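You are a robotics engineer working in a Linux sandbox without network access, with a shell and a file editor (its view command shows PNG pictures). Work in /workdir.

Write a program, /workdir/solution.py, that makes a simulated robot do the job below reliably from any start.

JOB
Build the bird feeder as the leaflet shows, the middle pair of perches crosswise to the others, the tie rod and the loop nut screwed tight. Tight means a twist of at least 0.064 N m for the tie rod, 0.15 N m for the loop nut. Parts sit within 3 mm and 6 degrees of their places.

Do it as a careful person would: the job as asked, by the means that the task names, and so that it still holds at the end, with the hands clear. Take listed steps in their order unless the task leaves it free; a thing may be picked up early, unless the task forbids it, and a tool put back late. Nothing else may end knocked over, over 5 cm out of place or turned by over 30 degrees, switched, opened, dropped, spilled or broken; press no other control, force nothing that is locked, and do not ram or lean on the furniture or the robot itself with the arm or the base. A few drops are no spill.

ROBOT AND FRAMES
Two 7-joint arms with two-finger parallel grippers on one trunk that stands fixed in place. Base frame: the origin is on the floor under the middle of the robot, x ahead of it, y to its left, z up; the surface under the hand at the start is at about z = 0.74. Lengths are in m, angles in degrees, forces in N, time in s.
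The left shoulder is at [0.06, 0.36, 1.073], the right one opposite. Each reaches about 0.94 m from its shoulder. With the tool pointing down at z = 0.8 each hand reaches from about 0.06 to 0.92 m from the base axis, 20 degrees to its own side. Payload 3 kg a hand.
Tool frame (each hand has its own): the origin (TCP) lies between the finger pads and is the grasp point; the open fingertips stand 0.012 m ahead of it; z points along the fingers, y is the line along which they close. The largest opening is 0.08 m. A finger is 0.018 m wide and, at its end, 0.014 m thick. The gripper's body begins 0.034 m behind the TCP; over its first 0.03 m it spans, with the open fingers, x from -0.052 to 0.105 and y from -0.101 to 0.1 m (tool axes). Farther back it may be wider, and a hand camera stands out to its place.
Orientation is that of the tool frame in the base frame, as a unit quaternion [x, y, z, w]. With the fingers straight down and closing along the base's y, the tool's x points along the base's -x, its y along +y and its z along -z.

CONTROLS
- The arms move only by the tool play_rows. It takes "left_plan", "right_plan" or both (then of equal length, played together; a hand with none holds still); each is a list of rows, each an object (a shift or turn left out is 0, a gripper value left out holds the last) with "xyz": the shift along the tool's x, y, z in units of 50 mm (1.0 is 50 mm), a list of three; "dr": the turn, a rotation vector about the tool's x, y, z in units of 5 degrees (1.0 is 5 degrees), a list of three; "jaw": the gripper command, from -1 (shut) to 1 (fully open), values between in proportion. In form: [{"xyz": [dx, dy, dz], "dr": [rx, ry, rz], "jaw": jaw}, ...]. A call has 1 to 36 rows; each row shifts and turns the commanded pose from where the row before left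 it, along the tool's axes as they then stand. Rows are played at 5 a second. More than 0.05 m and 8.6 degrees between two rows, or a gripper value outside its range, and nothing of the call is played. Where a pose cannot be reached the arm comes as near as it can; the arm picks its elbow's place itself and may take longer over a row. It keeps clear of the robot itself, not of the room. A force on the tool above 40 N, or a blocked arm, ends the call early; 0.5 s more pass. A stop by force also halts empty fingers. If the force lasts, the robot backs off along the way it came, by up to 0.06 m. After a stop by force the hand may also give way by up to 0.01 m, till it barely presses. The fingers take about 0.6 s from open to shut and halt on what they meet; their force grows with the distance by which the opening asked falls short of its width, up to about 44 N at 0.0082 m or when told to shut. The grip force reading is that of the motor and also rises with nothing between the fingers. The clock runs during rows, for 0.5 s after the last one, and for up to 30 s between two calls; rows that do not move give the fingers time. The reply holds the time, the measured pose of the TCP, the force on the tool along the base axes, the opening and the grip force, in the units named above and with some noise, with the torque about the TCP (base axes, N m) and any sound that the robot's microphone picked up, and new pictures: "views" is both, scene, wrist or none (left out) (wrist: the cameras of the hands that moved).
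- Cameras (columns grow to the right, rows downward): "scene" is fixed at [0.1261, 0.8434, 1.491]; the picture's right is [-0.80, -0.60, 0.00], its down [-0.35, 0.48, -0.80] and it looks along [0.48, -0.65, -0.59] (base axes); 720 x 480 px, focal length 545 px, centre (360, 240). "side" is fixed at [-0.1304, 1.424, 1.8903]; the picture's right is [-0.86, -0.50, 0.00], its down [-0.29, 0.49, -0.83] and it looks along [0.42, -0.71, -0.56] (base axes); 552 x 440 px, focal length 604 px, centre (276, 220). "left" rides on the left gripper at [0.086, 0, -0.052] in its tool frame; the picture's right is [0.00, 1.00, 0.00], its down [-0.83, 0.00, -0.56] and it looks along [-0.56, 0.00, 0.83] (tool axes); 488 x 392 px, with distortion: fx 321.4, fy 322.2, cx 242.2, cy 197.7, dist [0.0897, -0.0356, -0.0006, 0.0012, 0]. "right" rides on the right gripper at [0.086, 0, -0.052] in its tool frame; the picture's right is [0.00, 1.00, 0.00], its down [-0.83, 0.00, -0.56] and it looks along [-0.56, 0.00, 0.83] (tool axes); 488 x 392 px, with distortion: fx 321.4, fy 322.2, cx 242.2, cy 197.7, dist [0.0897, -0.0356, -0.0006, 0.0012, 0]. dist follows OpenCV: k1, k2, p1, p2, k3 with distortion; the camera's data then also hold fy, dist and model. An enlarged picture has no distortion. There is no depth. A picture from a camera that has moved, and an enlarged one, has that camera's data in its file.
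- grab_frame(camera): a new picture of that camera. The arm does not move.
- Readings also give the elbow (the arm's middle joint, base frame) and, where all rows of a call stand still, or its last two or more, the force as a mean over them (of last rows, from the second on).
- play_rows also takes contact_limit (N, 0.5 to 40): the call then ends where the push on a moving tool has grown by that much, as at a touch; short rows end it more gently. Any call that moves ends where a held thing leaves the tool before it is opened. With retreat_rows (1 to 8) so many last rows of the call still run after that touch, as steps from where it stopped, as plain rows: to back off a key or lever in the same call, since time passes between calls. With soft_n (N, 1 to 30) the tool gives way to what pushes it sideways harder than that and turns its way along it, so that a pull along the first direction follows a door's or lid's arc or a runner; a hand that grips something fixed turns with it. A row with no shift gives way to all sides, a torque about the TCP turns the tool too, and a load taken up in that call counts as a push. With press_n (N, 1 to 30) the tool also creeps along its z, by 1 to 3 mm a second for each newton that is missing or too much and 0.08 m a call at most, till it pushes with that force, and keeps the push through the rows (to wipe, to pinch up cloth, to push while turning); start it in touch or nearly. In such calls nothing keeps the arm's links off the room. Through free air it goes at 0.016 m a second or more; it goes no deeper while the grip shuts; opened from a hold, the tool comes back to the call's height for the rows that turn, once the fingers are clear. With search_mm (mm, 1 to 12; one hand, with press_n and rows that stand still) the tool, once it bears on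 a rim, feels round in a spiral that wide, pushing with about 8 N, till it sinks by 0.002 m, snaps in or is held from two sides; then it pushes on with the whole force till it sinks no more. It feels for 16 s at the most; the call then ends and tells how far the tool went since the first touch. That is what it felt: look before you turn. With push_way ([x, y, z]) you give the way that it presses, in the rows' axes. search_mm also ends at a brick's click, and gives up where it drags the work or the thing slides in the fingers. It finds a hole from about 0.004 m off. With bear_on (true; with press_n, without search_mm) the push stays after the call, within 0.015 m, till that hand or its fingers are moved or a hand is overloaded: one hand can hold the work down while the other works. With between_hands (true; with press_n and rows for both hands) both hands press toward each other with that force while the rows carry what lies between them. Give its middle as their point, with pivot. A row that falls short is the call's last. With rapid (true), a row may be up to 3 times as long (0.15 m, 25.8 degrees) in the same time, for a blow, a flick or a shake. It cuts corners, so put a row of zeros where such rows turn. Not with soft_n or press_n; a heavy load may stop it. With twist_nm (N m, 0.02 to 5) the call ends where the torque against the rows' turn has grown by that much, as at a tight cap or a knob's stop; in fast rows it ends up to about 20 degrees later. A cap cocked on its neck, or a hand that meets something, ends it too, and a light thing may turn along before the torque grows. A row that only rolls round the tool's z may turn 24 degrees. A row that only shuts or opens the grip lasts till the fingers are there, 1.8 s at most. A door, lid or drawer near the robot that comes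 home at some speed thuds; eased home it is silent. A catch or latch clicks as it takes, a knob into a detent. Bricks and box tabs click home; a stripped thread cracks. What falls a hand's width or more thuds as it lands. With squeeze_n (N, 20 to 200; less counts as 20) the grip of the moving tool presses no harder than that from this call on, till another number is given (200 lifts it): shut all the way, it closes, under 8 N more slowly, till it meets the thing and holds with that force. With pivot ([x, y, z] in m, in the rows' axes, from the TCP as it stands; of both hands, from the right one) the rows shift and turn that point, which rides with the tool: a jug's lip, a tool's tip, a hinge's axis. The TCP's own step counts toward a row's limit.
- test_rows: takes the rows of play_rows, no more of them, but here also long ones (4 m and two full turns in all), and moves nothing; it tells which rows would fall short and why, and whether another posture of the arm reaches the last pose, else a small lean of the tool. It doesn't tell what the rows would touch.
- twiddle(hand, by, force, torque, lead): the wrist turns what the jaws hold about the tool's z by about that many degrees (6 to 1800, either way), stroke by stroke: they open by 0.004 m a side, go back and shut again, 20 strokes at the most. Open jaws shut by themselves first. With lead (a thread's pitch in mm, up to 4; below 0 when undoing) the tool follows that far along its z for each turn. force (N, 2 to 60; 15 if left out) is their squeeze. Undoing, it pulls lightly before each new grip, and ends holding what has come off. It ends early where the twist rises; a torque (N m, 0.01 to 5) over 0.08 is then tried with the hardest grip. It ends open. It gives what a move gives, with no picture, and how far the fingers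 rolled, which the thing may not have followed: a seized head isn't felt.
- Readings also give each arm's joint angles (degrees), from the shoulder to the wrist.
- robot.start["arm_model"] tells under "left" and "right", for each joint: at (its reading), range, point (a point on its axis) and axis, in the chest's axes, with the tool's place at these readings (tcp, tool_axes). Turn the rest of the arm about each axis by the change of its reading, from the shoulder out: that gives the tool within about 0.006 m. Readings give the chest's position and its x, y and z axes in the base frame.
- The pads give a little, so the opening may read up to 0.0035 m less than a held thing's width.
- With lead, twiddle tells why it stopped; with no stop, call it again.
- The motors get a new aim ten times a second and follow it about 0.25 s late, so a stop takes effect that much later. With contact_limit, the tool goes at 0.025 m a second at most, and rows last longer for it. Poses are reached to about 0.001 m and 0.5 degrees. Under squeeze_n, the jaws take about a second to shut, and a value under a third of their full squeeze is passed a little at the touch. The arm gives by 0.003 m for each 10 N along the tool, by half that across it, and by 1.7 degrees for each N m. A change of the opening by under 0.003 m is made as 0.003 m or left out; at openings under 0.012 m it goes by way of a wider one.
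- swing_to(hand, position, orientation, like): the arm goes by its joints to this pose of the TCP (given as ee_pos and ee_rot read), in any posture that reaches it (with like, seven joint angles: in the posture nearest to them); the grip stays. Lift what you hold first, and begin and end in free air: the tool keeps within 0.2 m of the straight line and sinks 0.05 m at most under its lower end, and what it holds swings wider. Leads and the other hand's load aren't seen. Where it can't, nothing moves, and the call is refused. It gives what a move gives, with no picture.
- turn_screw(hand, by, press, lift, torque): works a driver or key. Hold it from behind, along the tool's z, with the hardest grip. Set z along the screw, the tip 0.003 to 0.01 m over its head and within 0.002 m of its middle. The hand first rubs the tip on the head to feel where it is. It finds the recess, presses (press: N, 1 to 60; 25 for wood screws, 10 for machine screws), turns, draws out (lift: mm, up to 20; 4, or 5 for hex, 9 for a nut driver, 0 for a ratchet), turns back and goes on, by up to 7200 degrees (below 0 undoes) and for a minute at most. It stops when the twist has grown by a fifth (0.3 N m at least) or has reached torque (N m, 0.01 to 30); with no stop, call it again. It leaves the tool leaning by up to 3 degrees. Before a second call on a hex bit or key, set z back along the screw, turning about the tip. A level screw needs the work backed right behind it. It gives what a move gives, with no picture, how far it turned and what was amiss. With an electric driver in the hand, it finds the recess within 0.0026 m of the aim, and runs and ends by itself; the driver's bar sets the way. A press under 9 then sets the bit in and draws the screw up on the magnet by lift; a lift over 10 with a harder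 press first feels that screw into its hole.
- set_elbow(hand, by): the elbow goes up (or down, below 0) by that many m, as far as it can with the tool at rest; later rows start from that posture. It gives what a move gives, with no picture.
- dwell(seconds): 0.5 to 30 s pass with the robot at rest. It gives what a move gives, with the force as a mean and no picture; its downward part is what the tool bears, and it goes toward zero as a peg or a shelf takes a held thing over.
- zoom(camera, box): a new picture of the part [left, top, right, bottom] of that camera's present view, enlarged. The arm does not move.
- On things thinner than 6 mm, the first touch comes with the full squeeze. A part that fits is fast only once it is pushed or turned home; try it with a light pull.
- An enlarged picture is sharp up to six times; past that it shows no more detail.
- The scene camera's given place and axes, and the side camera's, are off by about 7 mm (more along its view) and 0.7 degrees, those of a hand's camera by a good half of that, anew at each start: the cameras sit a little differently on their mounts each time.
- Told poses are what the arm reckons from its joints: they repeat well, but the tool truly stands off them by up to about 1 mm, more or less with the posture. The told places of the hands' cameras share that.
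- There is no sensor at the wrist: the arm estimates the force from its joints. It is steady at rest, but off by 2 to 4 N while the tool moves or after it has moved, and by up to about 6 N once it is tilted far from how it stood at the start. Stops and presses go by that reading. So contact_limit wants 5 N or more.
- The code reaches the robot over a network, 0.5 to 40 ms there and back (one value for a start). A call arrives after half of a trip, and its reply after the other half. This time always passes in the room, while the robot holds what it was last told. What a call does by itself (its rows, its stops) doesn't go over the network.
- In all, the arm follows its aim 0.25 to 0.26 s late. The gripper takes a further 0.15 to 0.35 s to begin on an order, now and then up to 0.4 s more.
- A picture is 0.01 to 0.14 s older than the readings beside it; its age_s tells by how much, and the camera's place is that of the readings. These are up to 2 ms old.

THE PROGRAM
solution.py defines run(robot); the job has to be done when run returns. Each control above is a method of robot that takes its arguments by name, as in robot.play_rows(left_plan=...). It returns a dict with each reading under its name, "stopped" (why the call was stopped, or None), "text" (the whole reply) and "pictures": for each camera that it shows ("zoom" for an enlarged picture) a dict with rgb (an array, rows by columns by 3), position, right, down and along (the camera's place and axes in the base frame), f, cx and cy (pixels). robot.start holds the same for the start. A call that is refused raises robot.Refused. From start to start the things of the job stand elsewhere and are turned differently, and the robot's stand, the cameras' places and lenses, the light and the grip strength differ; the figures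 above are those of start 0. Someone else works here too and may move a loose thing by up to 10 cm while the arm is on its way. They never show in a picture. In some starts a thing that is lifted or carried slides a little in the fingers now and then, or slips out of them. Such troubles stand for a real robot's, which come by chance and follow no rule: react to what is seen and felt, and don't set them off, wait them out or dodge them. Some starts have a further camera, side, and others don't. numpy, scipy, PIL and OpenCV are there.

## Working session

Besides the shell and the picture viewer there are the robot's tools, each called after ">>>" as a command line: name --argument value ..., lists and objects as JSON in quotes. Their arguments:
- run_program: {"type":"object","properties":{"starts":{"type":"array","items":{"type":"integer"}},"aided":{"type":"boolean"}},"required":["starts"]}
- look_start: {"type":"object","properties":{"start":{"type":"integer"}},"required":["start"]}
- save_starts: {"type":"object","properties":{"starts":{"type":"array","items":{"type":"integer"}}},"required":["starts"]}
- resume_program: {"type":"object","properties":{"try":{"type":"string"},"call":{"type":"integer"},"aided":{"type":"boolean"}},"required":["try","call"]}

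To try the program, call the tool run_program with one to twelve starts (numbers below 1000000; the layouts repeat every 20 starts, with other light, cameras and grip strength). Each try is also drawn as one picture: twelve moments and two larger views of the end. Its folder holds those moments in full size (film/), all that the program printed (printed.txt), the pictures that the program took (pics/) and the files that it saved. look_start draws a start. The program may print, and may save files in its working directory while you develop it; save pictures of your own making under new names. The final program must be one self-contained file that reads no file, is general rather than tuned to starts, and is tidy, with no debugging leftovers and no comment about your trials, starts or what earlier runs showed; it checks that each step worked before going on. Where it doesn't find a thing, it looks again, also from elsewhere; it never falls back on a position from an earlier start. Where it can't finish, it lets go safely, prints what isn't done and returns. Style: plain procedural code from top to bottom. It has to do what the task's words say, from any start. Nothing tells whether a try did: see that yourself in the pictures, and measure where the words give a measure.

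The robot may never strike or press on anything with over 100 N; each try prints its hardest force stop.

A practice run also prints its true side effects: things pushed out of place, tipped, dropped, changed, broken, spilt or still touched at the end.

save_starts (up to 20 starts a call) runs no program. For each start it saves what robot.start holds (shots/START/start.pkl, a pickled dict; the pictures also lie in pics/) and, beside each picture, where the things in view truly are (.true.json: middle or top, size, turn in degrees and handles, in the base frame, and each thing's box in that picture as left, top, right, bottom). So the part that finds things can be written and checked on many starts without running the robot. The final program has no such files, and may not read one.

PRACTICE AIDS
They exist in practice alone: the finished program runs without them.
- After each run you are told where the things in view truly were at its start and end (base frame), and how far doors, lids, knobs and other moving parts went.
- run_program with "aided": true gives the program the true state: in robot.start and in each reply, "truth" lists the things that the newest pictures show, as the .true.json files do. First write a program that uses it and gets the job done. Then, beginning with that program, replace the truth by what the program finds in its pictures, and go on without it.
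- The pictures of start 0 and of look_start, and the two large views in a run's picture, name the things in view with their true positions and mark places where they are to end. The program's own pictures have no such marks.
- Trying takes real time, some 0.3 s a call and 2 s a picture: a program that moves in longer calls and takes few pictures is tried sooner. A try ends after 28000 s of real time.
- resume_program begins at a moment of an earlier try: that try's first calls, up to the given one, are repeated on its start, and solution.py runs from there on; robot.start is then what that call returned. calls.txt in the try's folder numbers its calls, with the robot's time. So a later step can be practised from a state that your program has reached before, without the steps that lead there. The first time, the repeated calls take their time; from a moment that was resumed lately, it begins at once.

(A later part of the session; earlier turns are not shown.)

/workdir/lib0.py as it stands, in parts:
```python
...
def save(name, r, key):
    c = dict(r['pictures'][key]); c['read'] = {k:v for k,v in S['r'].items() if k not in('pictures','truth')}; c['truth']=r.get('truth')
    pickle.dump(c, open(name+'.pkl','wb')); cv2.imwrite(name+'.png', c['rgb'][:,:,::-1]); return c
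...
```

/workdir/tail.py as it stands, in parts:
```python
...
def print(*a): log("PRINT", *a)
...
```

>>> run_program --starts '[600,601,602,603,604,605,606,607,608,609]'

```text
start 600: the program ran to its end; ended at 1381 s after 880 calls; force stops 0; side effects: none; picture: runs/046_start600/film.png
truly, at the start (base frame, m): feeder dish middle [0.595, 0.028, 0.75], turned 173.0 degrees; seed cone middle [0.492, 0.382, 0.754], turned 149.0 degrees; port block middle [0.38, 0.133, 0.759], turned -79.0 degrees; perch middle [0.73, -0.099, 0.746], turned 173.0 degrees; perch middle [0.632, -0.17, 0.761], turned 179.0 degrees; seed tube middle [0.38, 0.28, 0.765], turned 109.0 degrees; port block middle [0.48, 0.233, 0.759], turned -104.0 degrees; perch middle [0.632, -0.206, 0.761], turned 179.0 degrees; perch middle [0.631, -0.242, 0.761], turned 179.0 degrees; seed tube middle [0.407, 0.404, 0.765], turned 107.0 degrees; port block middle [0.615, 0.203, 0.759], turned -148.0 degrees; perch middle [0.631, -0.278, 0.761], turned 179.0 degrees; perch middle [0.63, -0.314, 0.761], turned 179.0 degrees; seed tube middle [0.571, 0.369, 0.765], turned -57.0 degrees; feeder roof middle [0.448, -0.159, 0.76], turned -12.0 degrees; tie rod middle [0.652, -0.361, 0.888], turned -91.0 degrees
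truly, at the end (base frame, m): feeder dish middle [0.592, 0.027, 0.75], turned -87.0 degrees; seed cone middle [0.592, 0.026, 0.774], turned 149.0 degrees; port block middle [0.592, 0.027, 0.774], turned 93.0 degrees; perch middle [0.589, 0.088, 0.765], turned 93.0 degrees; perch middle [0.531, 0.024, 0.843], turned -177.0 degrees; seed tube middle [0.592, 0.026, 0.969], turned 3.0 degrees; port block middle [0.592, 0.026, 0.93], turned -87.0 degrees; perch middle [0.595, -0.034, 0.765], turned -87.0 degrees; perch middle [0.589, 0.087, 0.921], turned 93.0 degrees; seed tube middle [0.592, 0.027, 0.891], turned 3.0 degrees; port block middle [0.592, 0.027, 0.852], turned 3.0 degrees; perch middle [0.595, -0.035, 0.921], turned -87.0 degrees; seed tube middle [0.592, 0.027, 0.813], turned 93.0 degrees; feeder roof middle [0.591, 0.027, 1.009], turned -87.0 degrees; tie rod middle [0.592, 0.026, 0.896], turned -117.0 degrees; loop nut middle [0.592, 0.026, 1.053], turned 38.0 degrees
Fitting the perch: the perch isn't where it was seen.
The feeder is built.

start 601: the program ran to its end; ended at 1450 s after 922 calls; force stops 0; side effects: none; picture: runs/046_start601/film.png
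truly, at the start (base frame, m): feeder dish middle [0.61, -0.051, 0.75], turned 107.0 degrees; seed cone middle [0.396, 0.004, 0.754], turned -119.0 degrees; port block middle [0.381, 0.228, 0.759], turned 92.0 degrees; perch middle [0.376, -0.163, 0.746], turned -142.0 degrees; perch middle [0.571, -0.306, 0.761], turned -156.0 degrees; seed tube middle [0.472, 0.264, 0.765], turned 103.0 degrees; port block middle [0.526, 0.134, 0.759], turned -81.0 degrees; perch middle [0.586, -0.339, 0.761], turned -156.0 degrees; perch middle [0.601, -0.372, 0.761], turned -156.0 degrees; seed tube middle [0.514, 0.436, 0.765], turned -81.0 degrees; port block middle [0.651, 0.151, 0.759], turned 10.0 degrees; perch middle [0.615, -0.405, 0.761], turned -156.0 degrees; perch middle [0.63, -0.438, 0.761], turned -156.0 degrees; seed tube middle [0.65, 0.263, 0.765], turned 163.0 degrees; feeder roof middle [0.428, -0.299, 0.76], turned 85.0 degrees; tie rod middle [0.67, -0.471, 0.888], turned -66.0 degrees
truly, at the end (base frame, m): feeder dish middle [0.611, -0.052, 0.75], turned 147.0 degrees; seed cone middle [0.611, -0.052, 0.774], turned -33.0 degrees; port block middle [0.611, -0.052, 0.774], turned -33.0 degrees; perch middle [0.578, -0.103, 0.843], turned -123.0 degrees; perch middle [0.561, -0.018, 0.921], turned 147.0 degrees; seed tube middle [0.612, -0.051, 0.969], turned 147.0 degrees; port block middle [0.612, -0.051, 0.93], turned -33.0 degrees; perch middle [0.56, -0.019, 0.765], turned 147.0 degrees; perch middle [0.645, -0.001, 0.843], turned 57.0 degrees; seed tube middle [0.611, -0.051, 0.891], turned -123.0 degrees; port block middle [0.612, -0.052, 0.852], turned -123.0 degrees; perch middle [0.662, -0.085, 0.765], turned -33.0 degrees; perch middle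 [0.663, -0.084, 0.921], turned -33.0 degrees; seed tube middle [0.611, -0.052, 0.813], turned -33.0 degrees; feeder roof middle [0.611, -0.051, 1.009], turned 147.0 degrees; tie rod middle [0.611, -0.052, 0.896], turned -153.0 degrees
Fitting the tube: the tube has slipped out of the fingers.
Fitting the nut: the fingers have missed the nut.
The feeder is built.

start 602: the program ran to its end; ended at 1469 s after 921 calls; force stops 0; side effects: none; picture: runs/046_start602/film.png
truly, at the start (base frame, m): feeder dish middle [0.664, 0.045, 0.75], turned -10.0 degrees; seed cone middle [0.483, 0.389, 0.754], turned -168.0 degrees; port block middle [0.441, 0.234, 0.759], turned 166.0 degrees; perch middle [0.832, 0.036, 0.746], turned 86.0 degrees; perch middle [0.614, -0.125, 0.761], turned 170.0 degrees; seed tube middle [0.785, 0.345, 0.765], turned 77.0 degrees; port block middle [0.655, 0.201, 0.759], turned -90.0 degrees; perch middle [0.607, -0.16, 0.761], turned 170.0 degrees; perch middle [0.601, -0.195, 0.761], turned 170.0 degrees; seed tube middle [0.548, 0.273, 0.765], turned 133.0 degrees; port block middle [0.491, 0.026, 0.759], turned 66.0 degrees; perch middle [0.595, -0.231, 0.761], turned 170.0 degrees; perch middle [0.616, -0.436, 0.746], turned -13.0 degrees; seed tube middle [0.765, 0.186, 0.765], turned 149.0 degrees; feeder roof middle [0.469, -0.203, 0.76], turned 85.0 degrees; tie rod middle [0.603, -0.316, 0.888], turned -100.0 degrees
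truly, at the end (base frame, m): feeder dish middle [0.669, 0.048, 0.75], turned -24.0 degrees; seed cone middle [0.669, 0.048, 0.774], turned -115.0 degrees; port block middle [0.669, 0.049, 0.93], turned -25.0 degrees; perch middle [0.724, 0.023, 0.921], turned -25.0 degrees; perch middle [0.694, 0.105, 0.843], turned 66.0 degrees; seed tube middle [0.669, 0.049, 0.891], turned 156.0 degrees; port block middle [0.669, 0.049, 0.852], turned -114.0 degrees; perch middle [0.613, 0.073, 0.765], turned 156.0 degrees; seed tube middle [0.669, 0.049, 0.813], turned -114.0 degrees; port block middle [0.669, 0.048, 0.774], turned 156.0 degrees; perch middle [0.725, 0.024, 0.765], turned -24.0 degrees; perch middle [0.613, 0.075, 0.921], turned 155.0 degrees; seed tube middle [0.669, 0.049, 0.969], turned -26.0 degrees; feeder roof middle [0.669, 0.048, 1.009], turned 64.0 degrees; tie rod middle [0.669, 0.048, 0.896], turned 97.0 degrees; loop nut middle [0.669, 0.048, 1.053], turned -72.0 degrees
Fitting the tube: the fingers have missed the tube.
The feeder is built.

start 603: the program ran to its end; ended at 1306 s after 836 calls; force stops 0; side effects: none; picture: runs/046_start603/film.png
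truly, at the start (base frame, m): feeder dish middle [0.466, -0.001, 0.75], turned 169.0 degrees; seed cone middle [0.374, 0.168, 0.754], turned -45.0 degrees; port block middle [0.484, 0.239, 0.759], turned 27.0 degrees; perch middle [0.586, 0.11, 0.746], turned 87.0 degrees; perch middle [0.656, -0.13, 0.761], turned -162.0 degrees; seed tube middle [0.589, 0.207, 0.765], turned -101.0 degrees; port block middle [0.642, -0.014, 0.759], turned -178.0 degrees; perch middle [0.667, -0.164, 0.761], turned -162.0 degrees; perch middle [0.678, -0.198, 0.761], turned -162.0 degrees; seed tube middle [0.431, 0.353, 0.765], turned 59.0 degrees; port block middle [0.677, 0.18, 0.759], turned -84.0 degrees; perch middle [0.69, -0.232, 0.761], turned -162.0 degrees; perch middle [0.652, -0.294, 0.746], turned -156.0 degrees; seed tube middle [0.713, 0.295, 0.765], turned -68.0 degrees; feeder roof middle [0.503, -0.244, 0.76], turned -160.0 degrees; tie rod middle [0.737, -0.304, 0.888], turned -72.0 degrees
truly, at the end (base frame, m): feeder dish middle [0.458, 0.001, 0.75], turned 119.0 degrees; seed cone middle [0.459, 0.001, 0.774], turned 75.0 degrees; port block middle [0.459, 0.002, 0.93], turned -62.0 degrees; perch middle [0.405, -0.029, 0.843], turned -151.0 degrees; perch middle [0.488, -0.052, 0.921], turned -62.0 degrees; seed tube middle [0.458, 0.001, 0.813], turned 29.0 degrees; port block middle [0.458, 0.001, 0.774], turned 119.0 degrees; perch middle [0.428, 0.054, 0.765], turned 119.0 degrees; perch middle [0.43, 0.055, 0.921], turned 118.0 degrees; seed tube middle [0.459, 0.002, 0.969], turned 28.0 degrees; port block middle [0.458, 0.001, 0.852], turned 29.0 degrees; perch middle [0.512, 0.031, 0.843], turned 29.0 degrees; perch middle [0.487, -0.052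, 0.765], turned -61.0 degrees; seed tube middle [0.459, 0.002, 0.891], turned 29.0 degrees; feeder roof middle [0.458, 0.001, 1.009], turned -152.0 degrees; tie rod middle [0.458, 0.001, 0.896], turned 60.0 degrees
The feeder is built.

start 604: the program ran to its end; ended at 1341 s after 834 calls; force stops 0; side effects: none; picture: runs/046_start604/film.png
truly, at the start (base frame, m): feeder dish middle [0.44, -0.048, 0.75], turned -6.0 degrees; seed cone middle [0.392, 0.41, 0.754], turned 57.0 degrees; port block middle [0.47, 0.294, 0.759], turned 85.0 degrees; perch middle [0.779, -0.152, 0.746], turned -45.0 degrees; perch middle [0.657, -0.125, 0.761], turned 172.0 degrees; seed tube middle [0.53, 0.175, 0.765], turned -42.0 degrees; port block middle [0.622, 0.315, 0.759], turned -174.0 degrees; perch middle [0.652, -0.161, 0.761], turned 172.0 degrees; perch middle [0.647, -0.197, 0.761], turned 172.0 degrees; seed tube middle [0.408, 0.087, 0.765], turned 161.0 degrees; port block middle [0.661, 0.166, 0.759], turned -82.0 degrees; perch middle [0.642, -0.232, 0.761], turned 172.0 degrees; perch middle [0.637, -0.268, 0.761], turned 172.0 degrees; seed tube middle [0.561, 0.46, 0.765], turned 57.0 degrees; feeder roof middle [0.613, 0.035, 0.76], turned -1.0 degrees; tie rod middle [0.653, -0.317, 0.888], turned -98.0 degrees
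truly, at the end (base frame, m): feeder dish middle [0.447, -0.049, 0.75], turned 92.0 degrees; seed cone middle [0.447, -0.049, 0.774], turned 164.0 degrees; port block middle [0.447, -0.049, 0.774], turned -177.0 degrees; perch middle [0.508, -0.046, 0.921], turned 3.0 degrees; perch middle [0.508, -0.046, 0.765], turned 3.0 degrees; seed tube middle [0.447, -0.049, 0.891], turned -177.0 degrees; port block middle [0.447, -0.049, 0.852], turned 93.0 degrees; perch middle [0.445, 0.012, 0.843], turned 93.0 degrees; perch middle [0.386, -0.051, 0.765], turned -177.0 degrees; seed tube middle [0.447, -0.049, 0.969], turned 3.0 degrees; port block middle [0.447, -0.049, 0.93], turned 3.0 degrees; perch middle [0.386, -0.053, 0.921], turned -177.0 degrees; perch middle [0.45, -0.11, 0.843], turned -87.0 degrees; seed tube middle [0.447, -0.049, 0.813], turned -87.0 degrees; feeder roof middle [0.447, -0.049, 1.009], turned 3.0 degrees; tie rod middle [0.447, -0.048, 0.896], turned -147.0 degrees
Watching from elsewhere: the left arm finds no clear way
The feeder is built.

start 605: the program ran to its end; ended at 1288 s after 817 calls; force stops 0; side effects: none; picture: runs/046_start605/film.png
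truly, at the start (base frame, m): feeder dish middle [0.519, 0.078, 0.75], turned -178.0 degrees; seed cone middle [0.623, 0.417, 0.754], turned 133.0 degrees; port block middle [0.338, 0.088, 0.759], turned -133.0 degrees; perch middle [0.699, 0.1, 0.746], turned 84.0 degrees; perch middle [0.693, -0.045, 0.761], turned 167.0 degrees; seed tube middle [0.463, 0.385, 0.765], turned -1.0 degrees; port block middle [0.35, 0.215, 0.759], turned -41.0 degrees; perch middle [0.685, -0.08, 0.761], turned 167.0 degrees; perch middle [0.676, -0.115, 0.761], turned 167.0 degrees; seed tube middle [0.739, 0.223, 0.765], turned -32.0 degrees; port block middle [0.553, 0.247, 0.759], turned -47.0 degrees; perch middle [0.668, -0.15, 0.761], turned 167.0 degrees; perch middle [0.536, -0.34, 0.746], turned -128.0 degrees; seed tube middle [0.54, 0.377, 0.765], turned 13.0 degrees; feeder roof middle [0.529, -0.112, 0.76], turned 3.0 degrees; tie rod middle [0.671, -0.235, 0.888], turned -103.0 degrees
truly, at the end (base frame, m): feeder dish middle [0.521, 0.084, 0.75], turned 7.0 degrees; seed cone middle [0.52, 0.084, 0.774], turned -71.0 degrees; port block middle [0.521, 0.084, 0.774], turned 7.0 degrees; perch middle [0.582, 0.093, 0.921], turned 8.0 degrees; perch middle [0.513, 0.144, 0.843], turned 98.0 degrees; seed tube middle [0.522, 0.084, 0.891], turned -82.0 degrees; port block middle [0.522, 0.084, 0.93], turned -172.0 degrees; perch middle [0.529, 0.023, 0.843], turned -82.0 degrees; perch middle [0.462, 0.076, 0.921], turned -172.0 degrees; seed tube middle [0.522, 0.084, 0.969], turned -172.0 degrees; port block middle [0.521, 0.084, 0.852], turned 98.0 degrees; perch middle [0.581, 0.091, 0.765], turned 7.0 degrees; perch middle [0.46, 0.076, 0.765], turned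 -173.0 degrees; seed tube middle [0.521, 0.084, 0.813], turned -82.0 degrees; feeder roof middle [0.521, 0.083, 1.009], turned -82.0 degrees; tie rod middle [0.521, 0.084, 0.896], turned -82.0 degrees
Fitting the perch: the block isn't where it was seen.
The feeder is built.

start 606: the program ran to its end; ended at 1356 s after 865 calls; force stops 0; side effects: none; picture: runs/046_start606/film.png
truly, at the start (base frame, m): feeder dish middle [0.614, 0.254, 0.75], turned 1.0 degrees; seed cone middle [0.605, 0.507, 0.754], turned -43.0 degrees; port block middle [0.382, 0.329, 0.759], turned -67.0 degrees; perch middle [0.611, -0.021, 0.746], turned -24.0 degrees; perch middle [0.727, -0.075, 0.761], turned 164.0 degrees; seed tube middle [0.449, 0.465, 0.765], turned 126.0 degrees; port block middle [0.496, 0.639, 0.759], turned -115.0 degrees; perch middle [0.717, -0.109, 0.761], turned 164.0 degrees; perch middle [0.707, -0.144, 0.761], turned 164.0 degrees; seed tube middle [0.463, 0.173, 0.765], turned 154.0 degrees; port block middle [0.626, 0.072, 0.759], turned 18.0 degrees; perch middle [0.697, -0.178, 0.761], turned 164.0 degrees; perch middle [0.686, -0.213, 0.761], turned 164.0 degrees; seed tube middle [0.386, 0.551, 0.765], turned -175.0 degrees; feeder roof middle [0.428, 0.002, 0.76], turned 56.0 degrees; tie rod middle [0.695, -0.264, 0.888], turned -106.0 degrees
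truly, at the end (base frame, m): feeder dish middle [0.613, 0.253, 0.75], turned 175.0 degrees; seed cone middle [0.613, 0.252, 0.774], turned 131.0 degrees; port block middle [0.614, 0.253, 0.852], turned -94.0 degrees; perch middle [0.61, 0.192, 0.843], turned -94.0 degrees; perch middle [0.553, 0.257, 0.765], turned 175.0 degrees; seed tube middle [0.614, 0.253, 0.891], turned 176.0 degrees; port block middle [0.613, 0.253, 0.93], turned 176.0 degrees; perch middle [0.674, 0.248, 0.765], turned -5.0 degrees; perch middle [0.553, 0.258, 0.921], turned 176.0 degrees; seed tube middle [0.614, 0.253, 0.813], turned -4.0 degrees; port block middle [0.613, 0.253, 0.774], turned 175.0 degrees; perch middle [0.618, 0.313, 0.843], turned 86.0 degrees; perch middle [0.674, 0.249, 0.921], turned -4.0 degrees; seed tube middle [0.613, 0.253, 0.969], turned 176.0 degrees; feeder roof middle [0.613, 0.253, 1.009], turned 176.0 degrees; tie rod middle [0.613, 0.253, 0.896], turned 56.0 degrees
Fitting the perch: the perch doesn't go into its seat.
The feeder is built.

start 607: the program ran to its end; ended at 1397 s after 912 calls; force stops 0; side effects: none; picture: runs/046_start607/film.png
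truly, at the start (base frame, m): feeder dish middle [0.42, 0.068, 0.75], turned -65.0 degrees; seed cone middle [0.539, 0.428, 0.754], turned -138.0 degrees; port block middle [0.339, 0.299, 0.759], turned 110.0 degrees; perch middle [0.584, -0.078, 0.746], turned -20.0 degrees; perch middle [0.666, -0.092, 0.761], turned -179.0 degrees; seed tube middle [0.629, 0.168, 0.765], turned -10.0 degrees; port block middle [0.329, 0.46, 0.759], turned 34.0 degrees; perch middle [0.667, -0.128, 0.761], turned -179.0 degrees; perch middle [0.667, -0.164, 0.761], turned -179.0 degrees; seed tube middle [0.559, 0.337, 0.765], turned 126.0 degrees; port block middle [0.639, 0.039, 0.759], turned 161.0 degrees; perch middle [0.668, -0.2, 0.761], turned -179.0 degrees; perch middle [0.668, -0.236, 0.761], turned -179.0 degrees; seed tube middle [0.444, 0.27, 0.765], turned -161.0 degrees; feeder roof middle [0.377, -0.141, 0.76], turned -136.0 degrees; tie rod middle [0.692, -0.283, 0.888], turned -89.0 degrees
truly, at the end (base frame, m): feeder dish middle [0.413, 0.073, 0.75], turned -106.0 degrees; seed cone middle [0.413, 0.074, 0.774], turned 115.0 degrees; port block middle [0.414, 0.073, 0.93], turned -16.0 degrees; perch middle [0.397, 0.015, 0.843], turned -106.0 degrees; perch middle [0.355, 0.09, 0.765], turned 164.0 degrees; seed tube middle [0.414, 0.073, 0.813], turned -106.0 degrees; port block middle [0.415, 0.074, 0.852], turned 74.0 degrees; perch middle [0.432, 0.132, 0.843], turned 74.0 degrees; perch middle [0.356, 0.09, 0.921], turned 164.0 degrees; seed tube middle [0.414, 0.073, 0.891], turned -106.0 degrees; port block middle [0.414, 0.073, 0.774], turned 164.0 degrees; perch middle [0.472, 0.056, 0.765], turned -16.0 degrees; perch middle [0.473, 0.056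, 0.921], turned -16.0 degrees; seed tube middle [0.414, 0.073, 0.969], turned 74.0 degrees; feeder roof middle [0.414, 0.073, 1.009], turned -16.0 degrees; tie rod middle [0.413, 0.073, 0.896], turned 105.0 degrees
Fitting the tube: the tie rod isn't where it was seen.
The feeder is built.

start 608: the program ran to its end; ended at 1513 s after 966 calls; force stops 0; side effects: none; picture: runs/046_start608/film.png
truly, at the start (base frame, m): feeder dish middle [0.536, 0.006, 0.75], turned -94.0 degrees; seed cone middle [0.392, 0.416, 0.754], turned -45.0 degrees; port block middle [0.355, 0.032, 0.759], turned 100.0 degrees; perch middle [0.373, -0.103, 0.746], turned 63.0 degrees; perch middle [0.663, -0.111, 0.761], turned -180.0 degrees; seed tube middle [0.445, 0.25, 0.765], turned -152.0 degrees; port block middle [0.328, 0.157, 0.759], turned -11.0 degrees; perch middle [0.663, -0.147, 0.761], turned -180.0 degrees; perch middle [0.663, -0.183, 0.761], turned -180.0 degrees; seed tube middle [0.477, 0.409, 0.765], turned -172.0 degrees; port block middle [0.638, 0.233, 0.759], turned -68.0 degrees; perch middle [0.593, -0.227, 0.75], turned -177.0 degrees; perch middle [0.521, -0.447, 0.746], turned 5.0 degrees; seed tube middle [0.587, 0.336, 0.765], turned -14.0 degrees; feeder roof middle [0.498, -0.176, 0.76], turned 84.0 degrees; tie rod middle [0.685, -0.302, 0.888], turned -90.0 degrees
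truly, at the end (base frame, m): feeder dish middle [0.54, 0.006, 0.75], turned -133.0 degrees; port block middle [0.541, 0.006, 0.852], turned -43.0 degrees; perch middle [0.582, 0.05, 0.765], turned 47.0 degrees; perch middle [0.499, -0.038, 0.921], turned -132.0 degrees; seed tube middle [0.54, 0.006, 0.813], turned -43.0 degrees; port block middle [0.54, 0.006, 0.774], turned 47.0 degrees; perch middle [0.496, 0.048, 0.843], turned 137.0 degrees; perch middle [0.585, -0.035, 0.843], turned -43.0 degrees; seed tube middle [0.54, 0.006, 0.969], turned -42.0 degrees; port block middle [0.54, 0.007, 0.93], turned 48.0 degrees; perch middle [0.582, 0.052, 0.921], turned 48.0 degrees; perch middle [0.499, -0.039, 0.765], turned -133.0 degrees; seed tube middle [0.54, 0.007, 0.891], turned 137.0 degrees; feeder roof middle [0.54, 0.006, 1.009], turned 138.0 degrees; tie rod middle [0.54, 0.006, 0.896], turned 77.0 degrees; loop nut middle [0.54, 0.006, 1.053], turned 171.0 degrees
Fitting the tube: the fingers have missed the tube.
Fitting the perch: the perch can't be fitted as it was held.
Fitting the tube: the tube doesn't sit in the fingers as it should.
Going by the last look: the tube doesn't sit in the fingers as it should
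Fitting the tube: the tube can't be fitted as it was held.
The feeder is built.

start 609: the program ran to its end; ended at 1339 s after 842 calls; force stops 1, the hardest at 40 N; side effects: none; picture: runs/046_start609/film.png
truly, at the start (base frame, m): feeder dish middle [0.435, 0.002, 0.75], turned 95.0 degrees; seed cone middle [0.327, 0.399, 0.754], turned 38.0 degrees; port block middle [0.335, 0.229, 0.759], turned -26.0 degrees; perch middle [0.609, 0.052, 0.746], turned 76.0 degrees; perch middle [0.638, -0.12, 0.746], turned -83.0 degrees; seed tube middle [0.512, 0.262, 0.765], turned -15.0 degrees; port block middle [0.281, 0.08, 0.759], turned 4.0 degrees; perch middle [0.537, -0.197, 0.761], turned 180.0 degrees; perch middle [0.537, -0.233, 0.761], turned 180.0 degrees; seed tube middle [0.445, 0.345, 0.765], turned -12.0 degrees; port block middle [0.598, 0.141, 0.759], turned -72.0 degrees; perch middle [0.537, -0.269, 0.761], turned 180.0 degrees; perch middle [0.537, -0.305, 0.761], turned 180.0 degrees; seed tube middle [0.594, 0.314, 0.765], turned -145.0 degrees; feeder roof middle [0.37, -0.191, 0.76], turned 106.0 degrees; tie rod middle [0.56, -0.352, 0.888], turned -90.0 degrees
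truly, at the end (base frame, m): feeder dish middle [0.434, 0.007, 0.75], turned 16.0 degrees; seed cone middle [0.434, 0.006, 0.774], turned -50.0 degrees; port block middle [0.434, 0.006, 0.852], turned -73.0 degrees; perch middle [0.492, 0.024, 0.765], turned 17.0 degrees; perch middle [0.376, -0.011, 0.765], turned -163.0 degrees; seed tube middle [0.434, 0.007, 0.969], turned -73.0 degrees; port block middle [0.434, 0.006, 0.93], turned -163.0 degrees; perch middle [0.492, 0.025, 0.921], turned 17.0 degrees; perch middle [0.416, 0.064, 0.843], turned 107.0 degrees; seed tube middle [0.434, 0.006, 0.813], turned -163.0 degrees; port block middle [0.434, 0.006, 0.774], turned -163.0 degrees; perch middle [0.452, -0.052, 0.843], turned -73.0 degrees; perch middle [0.376, -0.011, 0.921], turned -163.0 degrees; seed tube middle [0.434, 0.006, 0.891], turned 107.0 degrees; feeder roof middle [0.434, 0.007, 1.009], turned 107.0 degrees; tie rod middle [0.434, 0.007, 0.896], turned 47.0 degrees
The feeder is built.
```

```bash
cd /workdir && cp solution.py good_4270.py; cat ends.py; python3 ends.py 046; python3 -c "
import cv2; print(cv2.imread('v/ends.png').shape)"; grep -v -E "(zoom|play_rows|swing_to)$" runs/046_start609/calls.txt | head; cat runs/046_start609/printed.txt
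```

```text
import sys,glob
from PIL import Image, ImageDraw
run=sys.argv[1]
dirs=sorted(glob.glob(f'runs/{run}_start*'))
W,H=345,277
sheet=Image.new('RGB',(W*4,H*((len(dirs)+3)//4)))
for i,d in enumerate(dirs):
    f=sorted(glob.glob(d+'/pics/*.png'),key=lambda p:int(p.split('/')[-1].split('_')[0]))[-1]
    im=Image.open(f).convert('RGB'); im.thumbnail((W,H),Image.LANCZOS)
    ImageDraw.Draw(im).text((4,4),d.split('start')[1]+' '+f.split('/')[-1],fill=(255,0,255))
    sheet.paste(im,(i%4*W,i//4*H))
sheet.save('v/ends.png')
(831, 1380, 3)
121 262.5 s twiddle
The feeder is built.
```

View /workdir/v/ends.png

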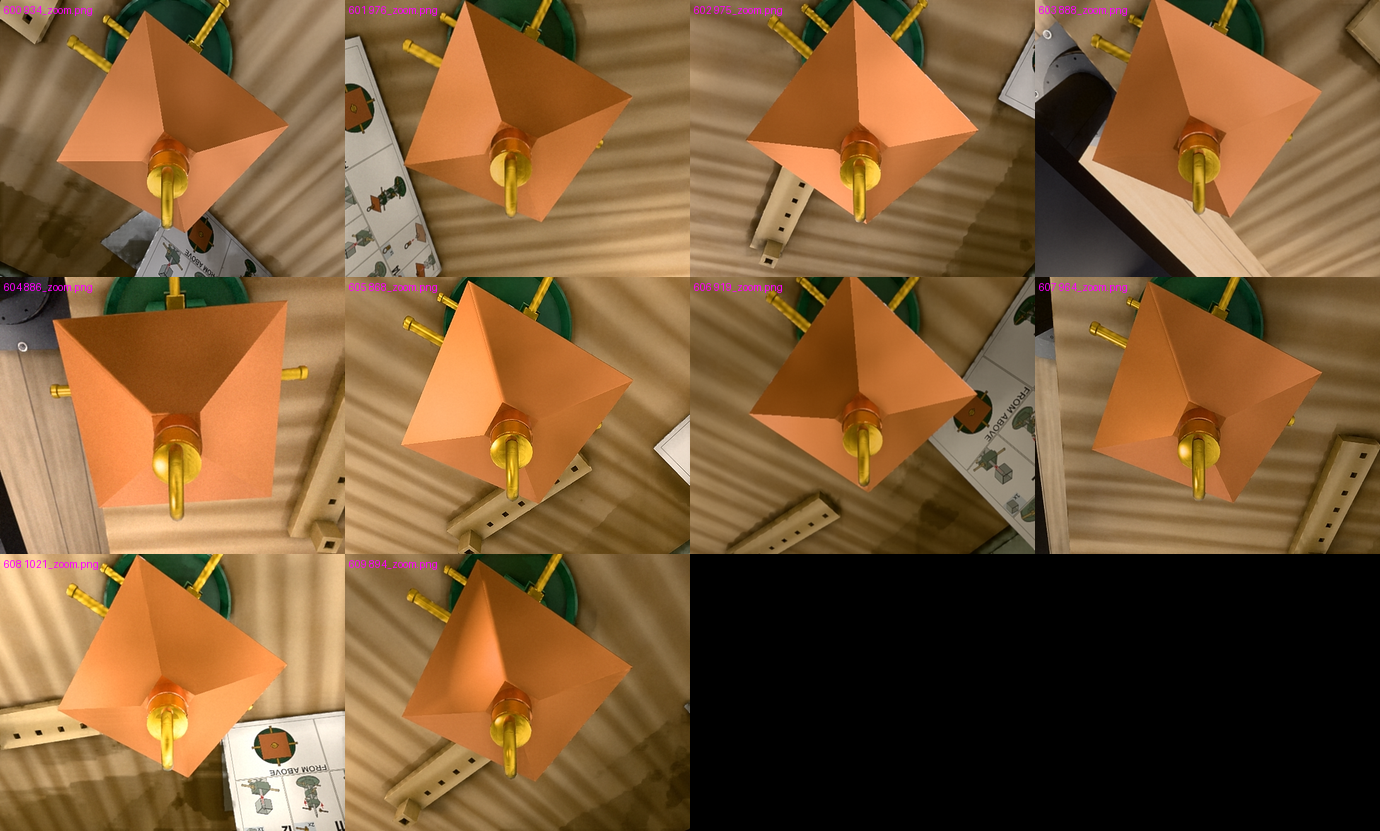

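```bash
cd /workdir && ls runs/046_start609; awk '{printf "%s:%s%s ", $1, substr($4,1,2), ($4=="zoom"?"":"("$2")")}' runs/046_start609/calls.txt | cut -c1-1900; echo; ls runs/046_start609/pics/*.png | head -45 | xargs -n1 basename | tr '\n' ' '; cat sheet.py; for s in 600 602 608; do ls runs/046_start$s/film | tr '\n' ' '; echo; done
```

```text
calls.txt
film
film.png
pics
printed.txt
solution.py
1:sw(2.6) 2:sw(4.3) 3:zo 4:sw(5.6) 5:zo 6:sw(7.4) 7:zo 8:sw(9.3) 9:zo 10:sw(11.3) 11:sw(14.3) 12:zo 13:sw(16.4) 14:zo 15:sw(18.6) 16:zo 17:sw(21.1) 18:zo 19:sw(50.8) 20:zo 21:sw(53.1) 22:zo 23:sw(54.5) 24:sw(56.8) 25:zo 26:sw(59.4) 27:zo 28:sw(62.0) 29:sw(65.3) 30:zo 31:sw(68.2) 32:sw(69.7) 33:sw(72.3) 34:zo 35:sw(76.9) 36:zo 37:sw(79.5) 38:zo 39:sw(81.3) 40:zo 41:sw(84.0) 42:zo 43:pl(107.8) 44:sw(110.3) 45:sw(111.9) 46:zo 47:pl(113.5) 48:pl(116.2) 49:pl(117.7) 50:pl(120.5) 51:zo 52:sw(125.4) 53:pl(127.6) 54:zo 55:zo 56:pl(128.7) 57:pl(129.7) 58:pl(130.6) 59:pl(131.4) 60:pl(132.1) 61:pl(133.1) 62:pl(134.3) 63:pl(135.5) 64:pl(136.8) 65:pl(137.5) 66:pl(145.1) 67:pl(145.8) 68:pl(146.5) 69:pl(147.3) 70:pl(148.0) 71:zo 72:pl(149.2) 73:pl(150.4) 74:zo 75:pl(154.8) 76:pl(156.8) 77:pl(157.5) 78:pl(161.2) 79:pl(162.0) 80:pl(163.1) 81:zo 82:pl(167.7) 83:pl(169.2) 84:pl(169.9) 85:pl(173.8) 86:pl(174.5) 87:pl(175.7) 88:zo 89:pl(180.3) 90:pl(183.2) 91:pl(183.9) 92:pl(187.7) 93:pl(188.5) 94:pl(189.6) 95:zo 96:pl(191.9) 97:pl(192.6) 98:pl(195.8) 99:pl(197.7) 100:pl(198.5) 101:pl(202.2) 102:pl(203.0) 103:pl(204.1) 104:zo 105:pl(206.3) 106:pl(209.5) 107:pl(211.4) 108:pl(212.2) 109:pl(215.9) 110:pl(216.7) 111:pl(217.8) 112:zo 113:pl(220.0) 114:pl(220.7) 115:pl(223.9) 116:pl(225.4) 117:pl(226.2) 118:pl(229.9) 119:pl(230.6) 120:pl(231.8) 121:tw(262.5) 122:pl(263.2) 123:pl(264.8) 124:pl(265.5) 125:pl(267.5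) 126:zo 127:pl(271.3) 128:pl(273.6) 129:pl(274.4) 130:zo 131:pl(276.0) 132:pl(278.7) 133:zo 134:sw(282.0) 135:sw(283.4) 136:zo 137:pl(286.1) 138:sw(288.3) 139:zo 140:pl(289.9) 141:pl(292.6) 142:pl(293.4) 143:pl(294.9) 144:pl(297.4) 145:zo 146:sw(299.6) 147:sw(300.7) 148:pl(302.3) 149:zo 150:zo 151:pl(304.5) 152:pl(305.9) 153:pl(307.0) 154:pl(308.2) 155:pl(309.1) 156:pl(310.2) 157:pl(311.4) 158:pl(312.3) 159:pl(313.1) 160:pl(314.0) 161:pl(315.1) 162:pl(325.4) 163:pl(326.8) 164:pl(327.7) 

000_left.png 000_right.png 000_scene.png 000_side.png 003_zoom.png 006_zoom.png 008_zoom.png 010_zoom.png 014_zoom.png 017_zoom.png 019_zoom.png 021_zoom.png 024_zoom.png 026_zoom.png 030_zoom.png 032_zoom.png 036_zoom.png 041_zoom.png 044_zoom.png 046_zoom.png 048_zoom.png 051_zoom.png 056_zoom.png 062_zoom.png 066_zoom.png 067_zoom.png 085_zoom.png 088_zoom.png 097_zoom.png 105_zoom.png 113_zoom.png 123_zoom.png 133_zoom.png 149_zoom.png 153_zoom.png 157_zoom.png 160_zoom.png 163_zoom.png 170_zoom.png 174_zoom.png 175_zoom.png 199_zoom.png 202_zoom.png 208_zoom.png 213_zoom.png import sys
from PIL import Image, ImageDraw
items=[]
for a in sys.argv[1:]:
    run,ns=a.split(':')
    items+=[(run,n) for n in ns.split(',')]
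cols=4 if len(items)>6 else 3
W=1380//cols;H=W*4//5
sheet=Image.new('RGB',(W*cols,H*((len(items)+cols-1)//cols)))
for i,(run,n) in enumerate(items):
    im=Image.open(f'runs/{run}/pics/{int(n):03d}_zoom.png').convert('RGB'); im.thumbnail((W,H),Image.LANCZOS)
    ImageDraw.Draw(im).text((4,4),run+' '+n,fill=(255,0,255))
    sheet.paste(im,(i%cols*W,i//cols*H))
sheet.save('v/a.png')
00_0s.png 01_64s.png 02_122s.png 03_173s.png 04_251s.png 05_348s.png 06_444s.png 07_619s.png 08_848s.png 09_1052s.png 10_1233s.png 11_1381s.png 
00_0s.png 01_68s.png 02_132s.png 03_190s.png 04_265s.png 05_369s.png 06_458s.png 07_629s.png 08_873s.png 09_1082s.png 10_1265s.png 11_1469s.png 
00_0s.png 01_65s.png 02_121s.png 03_177s.png 04_258s.png 05_362s.png 06_505s.png 07_695s.png 08_951s.png 09_1112s.png 10_1300s.png 11_1513s.png 
```

```bash
cd /workdir && cat > solution.py <<'EOF'
def run(robot):
    print(robot.start["text"])
    open("helper_only.txt")
EOF
python3 - <<'EOF'
from PIL import Image, ImageDraw
fs=['600/film/09_1052s','600/film/11_1381s','602/film/09_1082s','602/film/11_1469s','608/film/05_362s','608/film/06_505s']
sheet=Image.new('RGB',(1380,1380))
for i,f in enumerate(fs):
    im=Image.open(f'/workdir/runs/046_start{f}.png').convert('RGB'); im.thumbnail((690,460)); ImageDraw.Draw(im).text((4,20),f,fill=(255,0,255)); sheet.paste(im,(i%2*690,i//2*460))
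sheet.save('/workdir/v/a.png')
EOF
```

```text
(no output)
```

View /workdir/v/a.png

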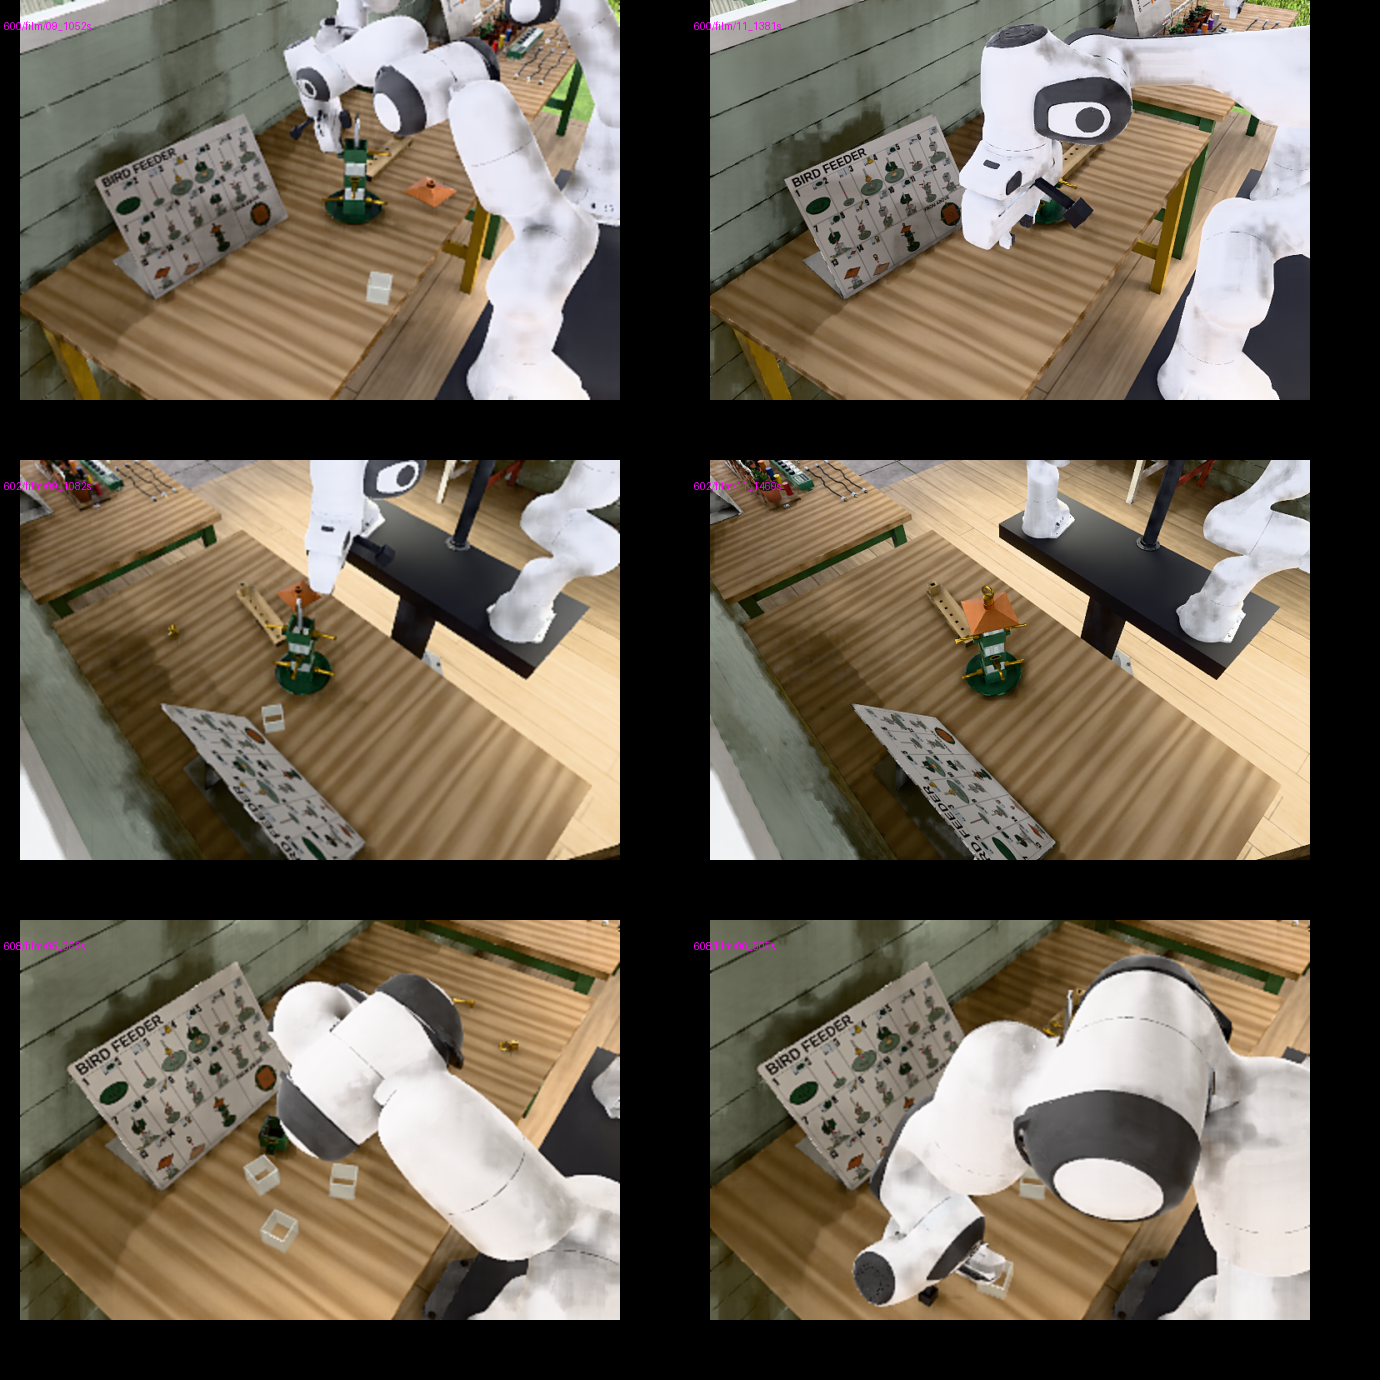

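>>> resume_program --try "046_start609" --call 132

```text
start 609: the program crashed; ended at 279 s after 0 calls; force stops 0; side effects: none; picture: runs/047_start609/film.png
truly, at the start (base frame, m): feeder dish middle [0.435, 0.002, 0.75], turned 95.0 degrees; seed cone middle [0.327, 0.399, 0.754], turned 38.0 degrees; port block middle [0.335, 0.229, 0.759], turned -26.0 degrees; perch middle [0.609, 0.052, 0.746], turned 76.0 degrees; perch middle [0.638, -0.12, 0.746], turned -83.0 degrees; seed tube middle [0.512, 0.262, 0.765], turned -15.0 degrees; port block middle [0.281, 0.08, 0.759], turned 4.0 degrees; perch middle [0.537, -0.197, 0.761], turned 180.0 degrees; perch middle [0.537, -0.233, 0.761], turned 180.0 degrees; seed tube middle [0.445, 0.345, 0.765], turned -12.0 degrees; port block middle [0.598, 0.141, 0.759], turned -72.0 degrees; perch middle [0.537, -0.269, 0.761], turned 180.0 degrees; perch middle [0.537, -0.305, 0.761], turned 180.0 degrees; seed tube middle [0.594, 0.314, 0.765], turned -145.0 degrees; feeder roof middle [0.37, -0.191, 0.76], turned 106.0 degrees; tie rod middle [0.56, -0.352, 0.888], turned -90.0 degrees
truly, at the end (base frame, m): feeder dish middle [0.435, 0.006, 0.75], turned 63.0 degrees; seed cone middle [0.327, 0.399, 0.754], turned 38.0 degrees; port block middle [0.335, 0.229, 0.759], turned -26.0 degrees; perch middle [0.609, 0.052, 0.746], turned 76.0 degrees; perch middle [0.638, -0.12, 0.746], turned -83.0 degrees; seed tube middle [0.512, 0.262, 0.765], turned -15.0 degrees; port block middle [0.281, 0.08, 0.759], turned 4.0 degrees; perch middle [0.537, -0.197, 0.761], turned 180.0 degrees; perch middle [0.537, -0.233, 0.761], turned 180.0 degrees; seed tube middle [0.445, 0.345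, 0.765], turned -12.0 degrees; port block middle [0.598, 0.141, 0.759], turned -72.0 degrees; perch middle [0.537, -0.269, 0.761], turned 180.0 degrees; perch middle [0.537, -0.305, 0.761], turned 180.0 degrees; seed tube middle [0.594, 0.314, 0.765], turned -145.0 degrees; feeder roof middle [0.37, -0.191, 0.76], turned 106.0 degrees; tie rod middle [0.435, 0.006, 0.896], turned 94.0 degrees
time_s: 278.7
left_ee_pos: [0.3299, 0.5799, 1.17]
left_ee_rot: [-0.001, 1.0, 0.0, 0.001]
left_ft_force: [0.8, -0.1, -0.4]
left_wrist_torque: [0.03, 0.03, 0.18]
left_finger_gap: 0.0799
left_grasp_force: 0.1
left_joint angles: [-13.4, -41.4, -19.5, 139.5, -12.9, 80.4, -26.1]
left_elbow: [-0.093, 0.3519, 1.3611]
right_ee_pos: [0.4329, 0.0027, 1.0946]
right_ee_rot: [-0.124, 0.992, 0.001, 0.003]
right_ft_force: [-1.0, 0.4, -1.5]
right_wrist_torque: [-0.11, -0.04, -0.12]
right_finger_gap: 0.036
right_grasp_force: 0.1
right_joint angles: [23.1, -6.3, 20.5, 121.9, 2.3, 63.6, 28.3]
right_elbow: [0.088, -0.3169, 1.3961]
right joints allow a turn about the tool's z of: [90.0, -230.0]
chest position: [0.0002, -0.0002, 1.0729]
chest axes: [[1.0, 0.0, -0.0001], [0.0, 1.0, 0.0], [0.0001, 0.0, 1.0]]
Traceback (most recent call last):
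  File "solution.py", line 3, in run
    open("helper_only.txt")
    ~~~~^^^^^^^^^^^^^^^^^^^
FileNotFoundError: [Errno 2] No such file or directory: 'helper_only.txt'
```

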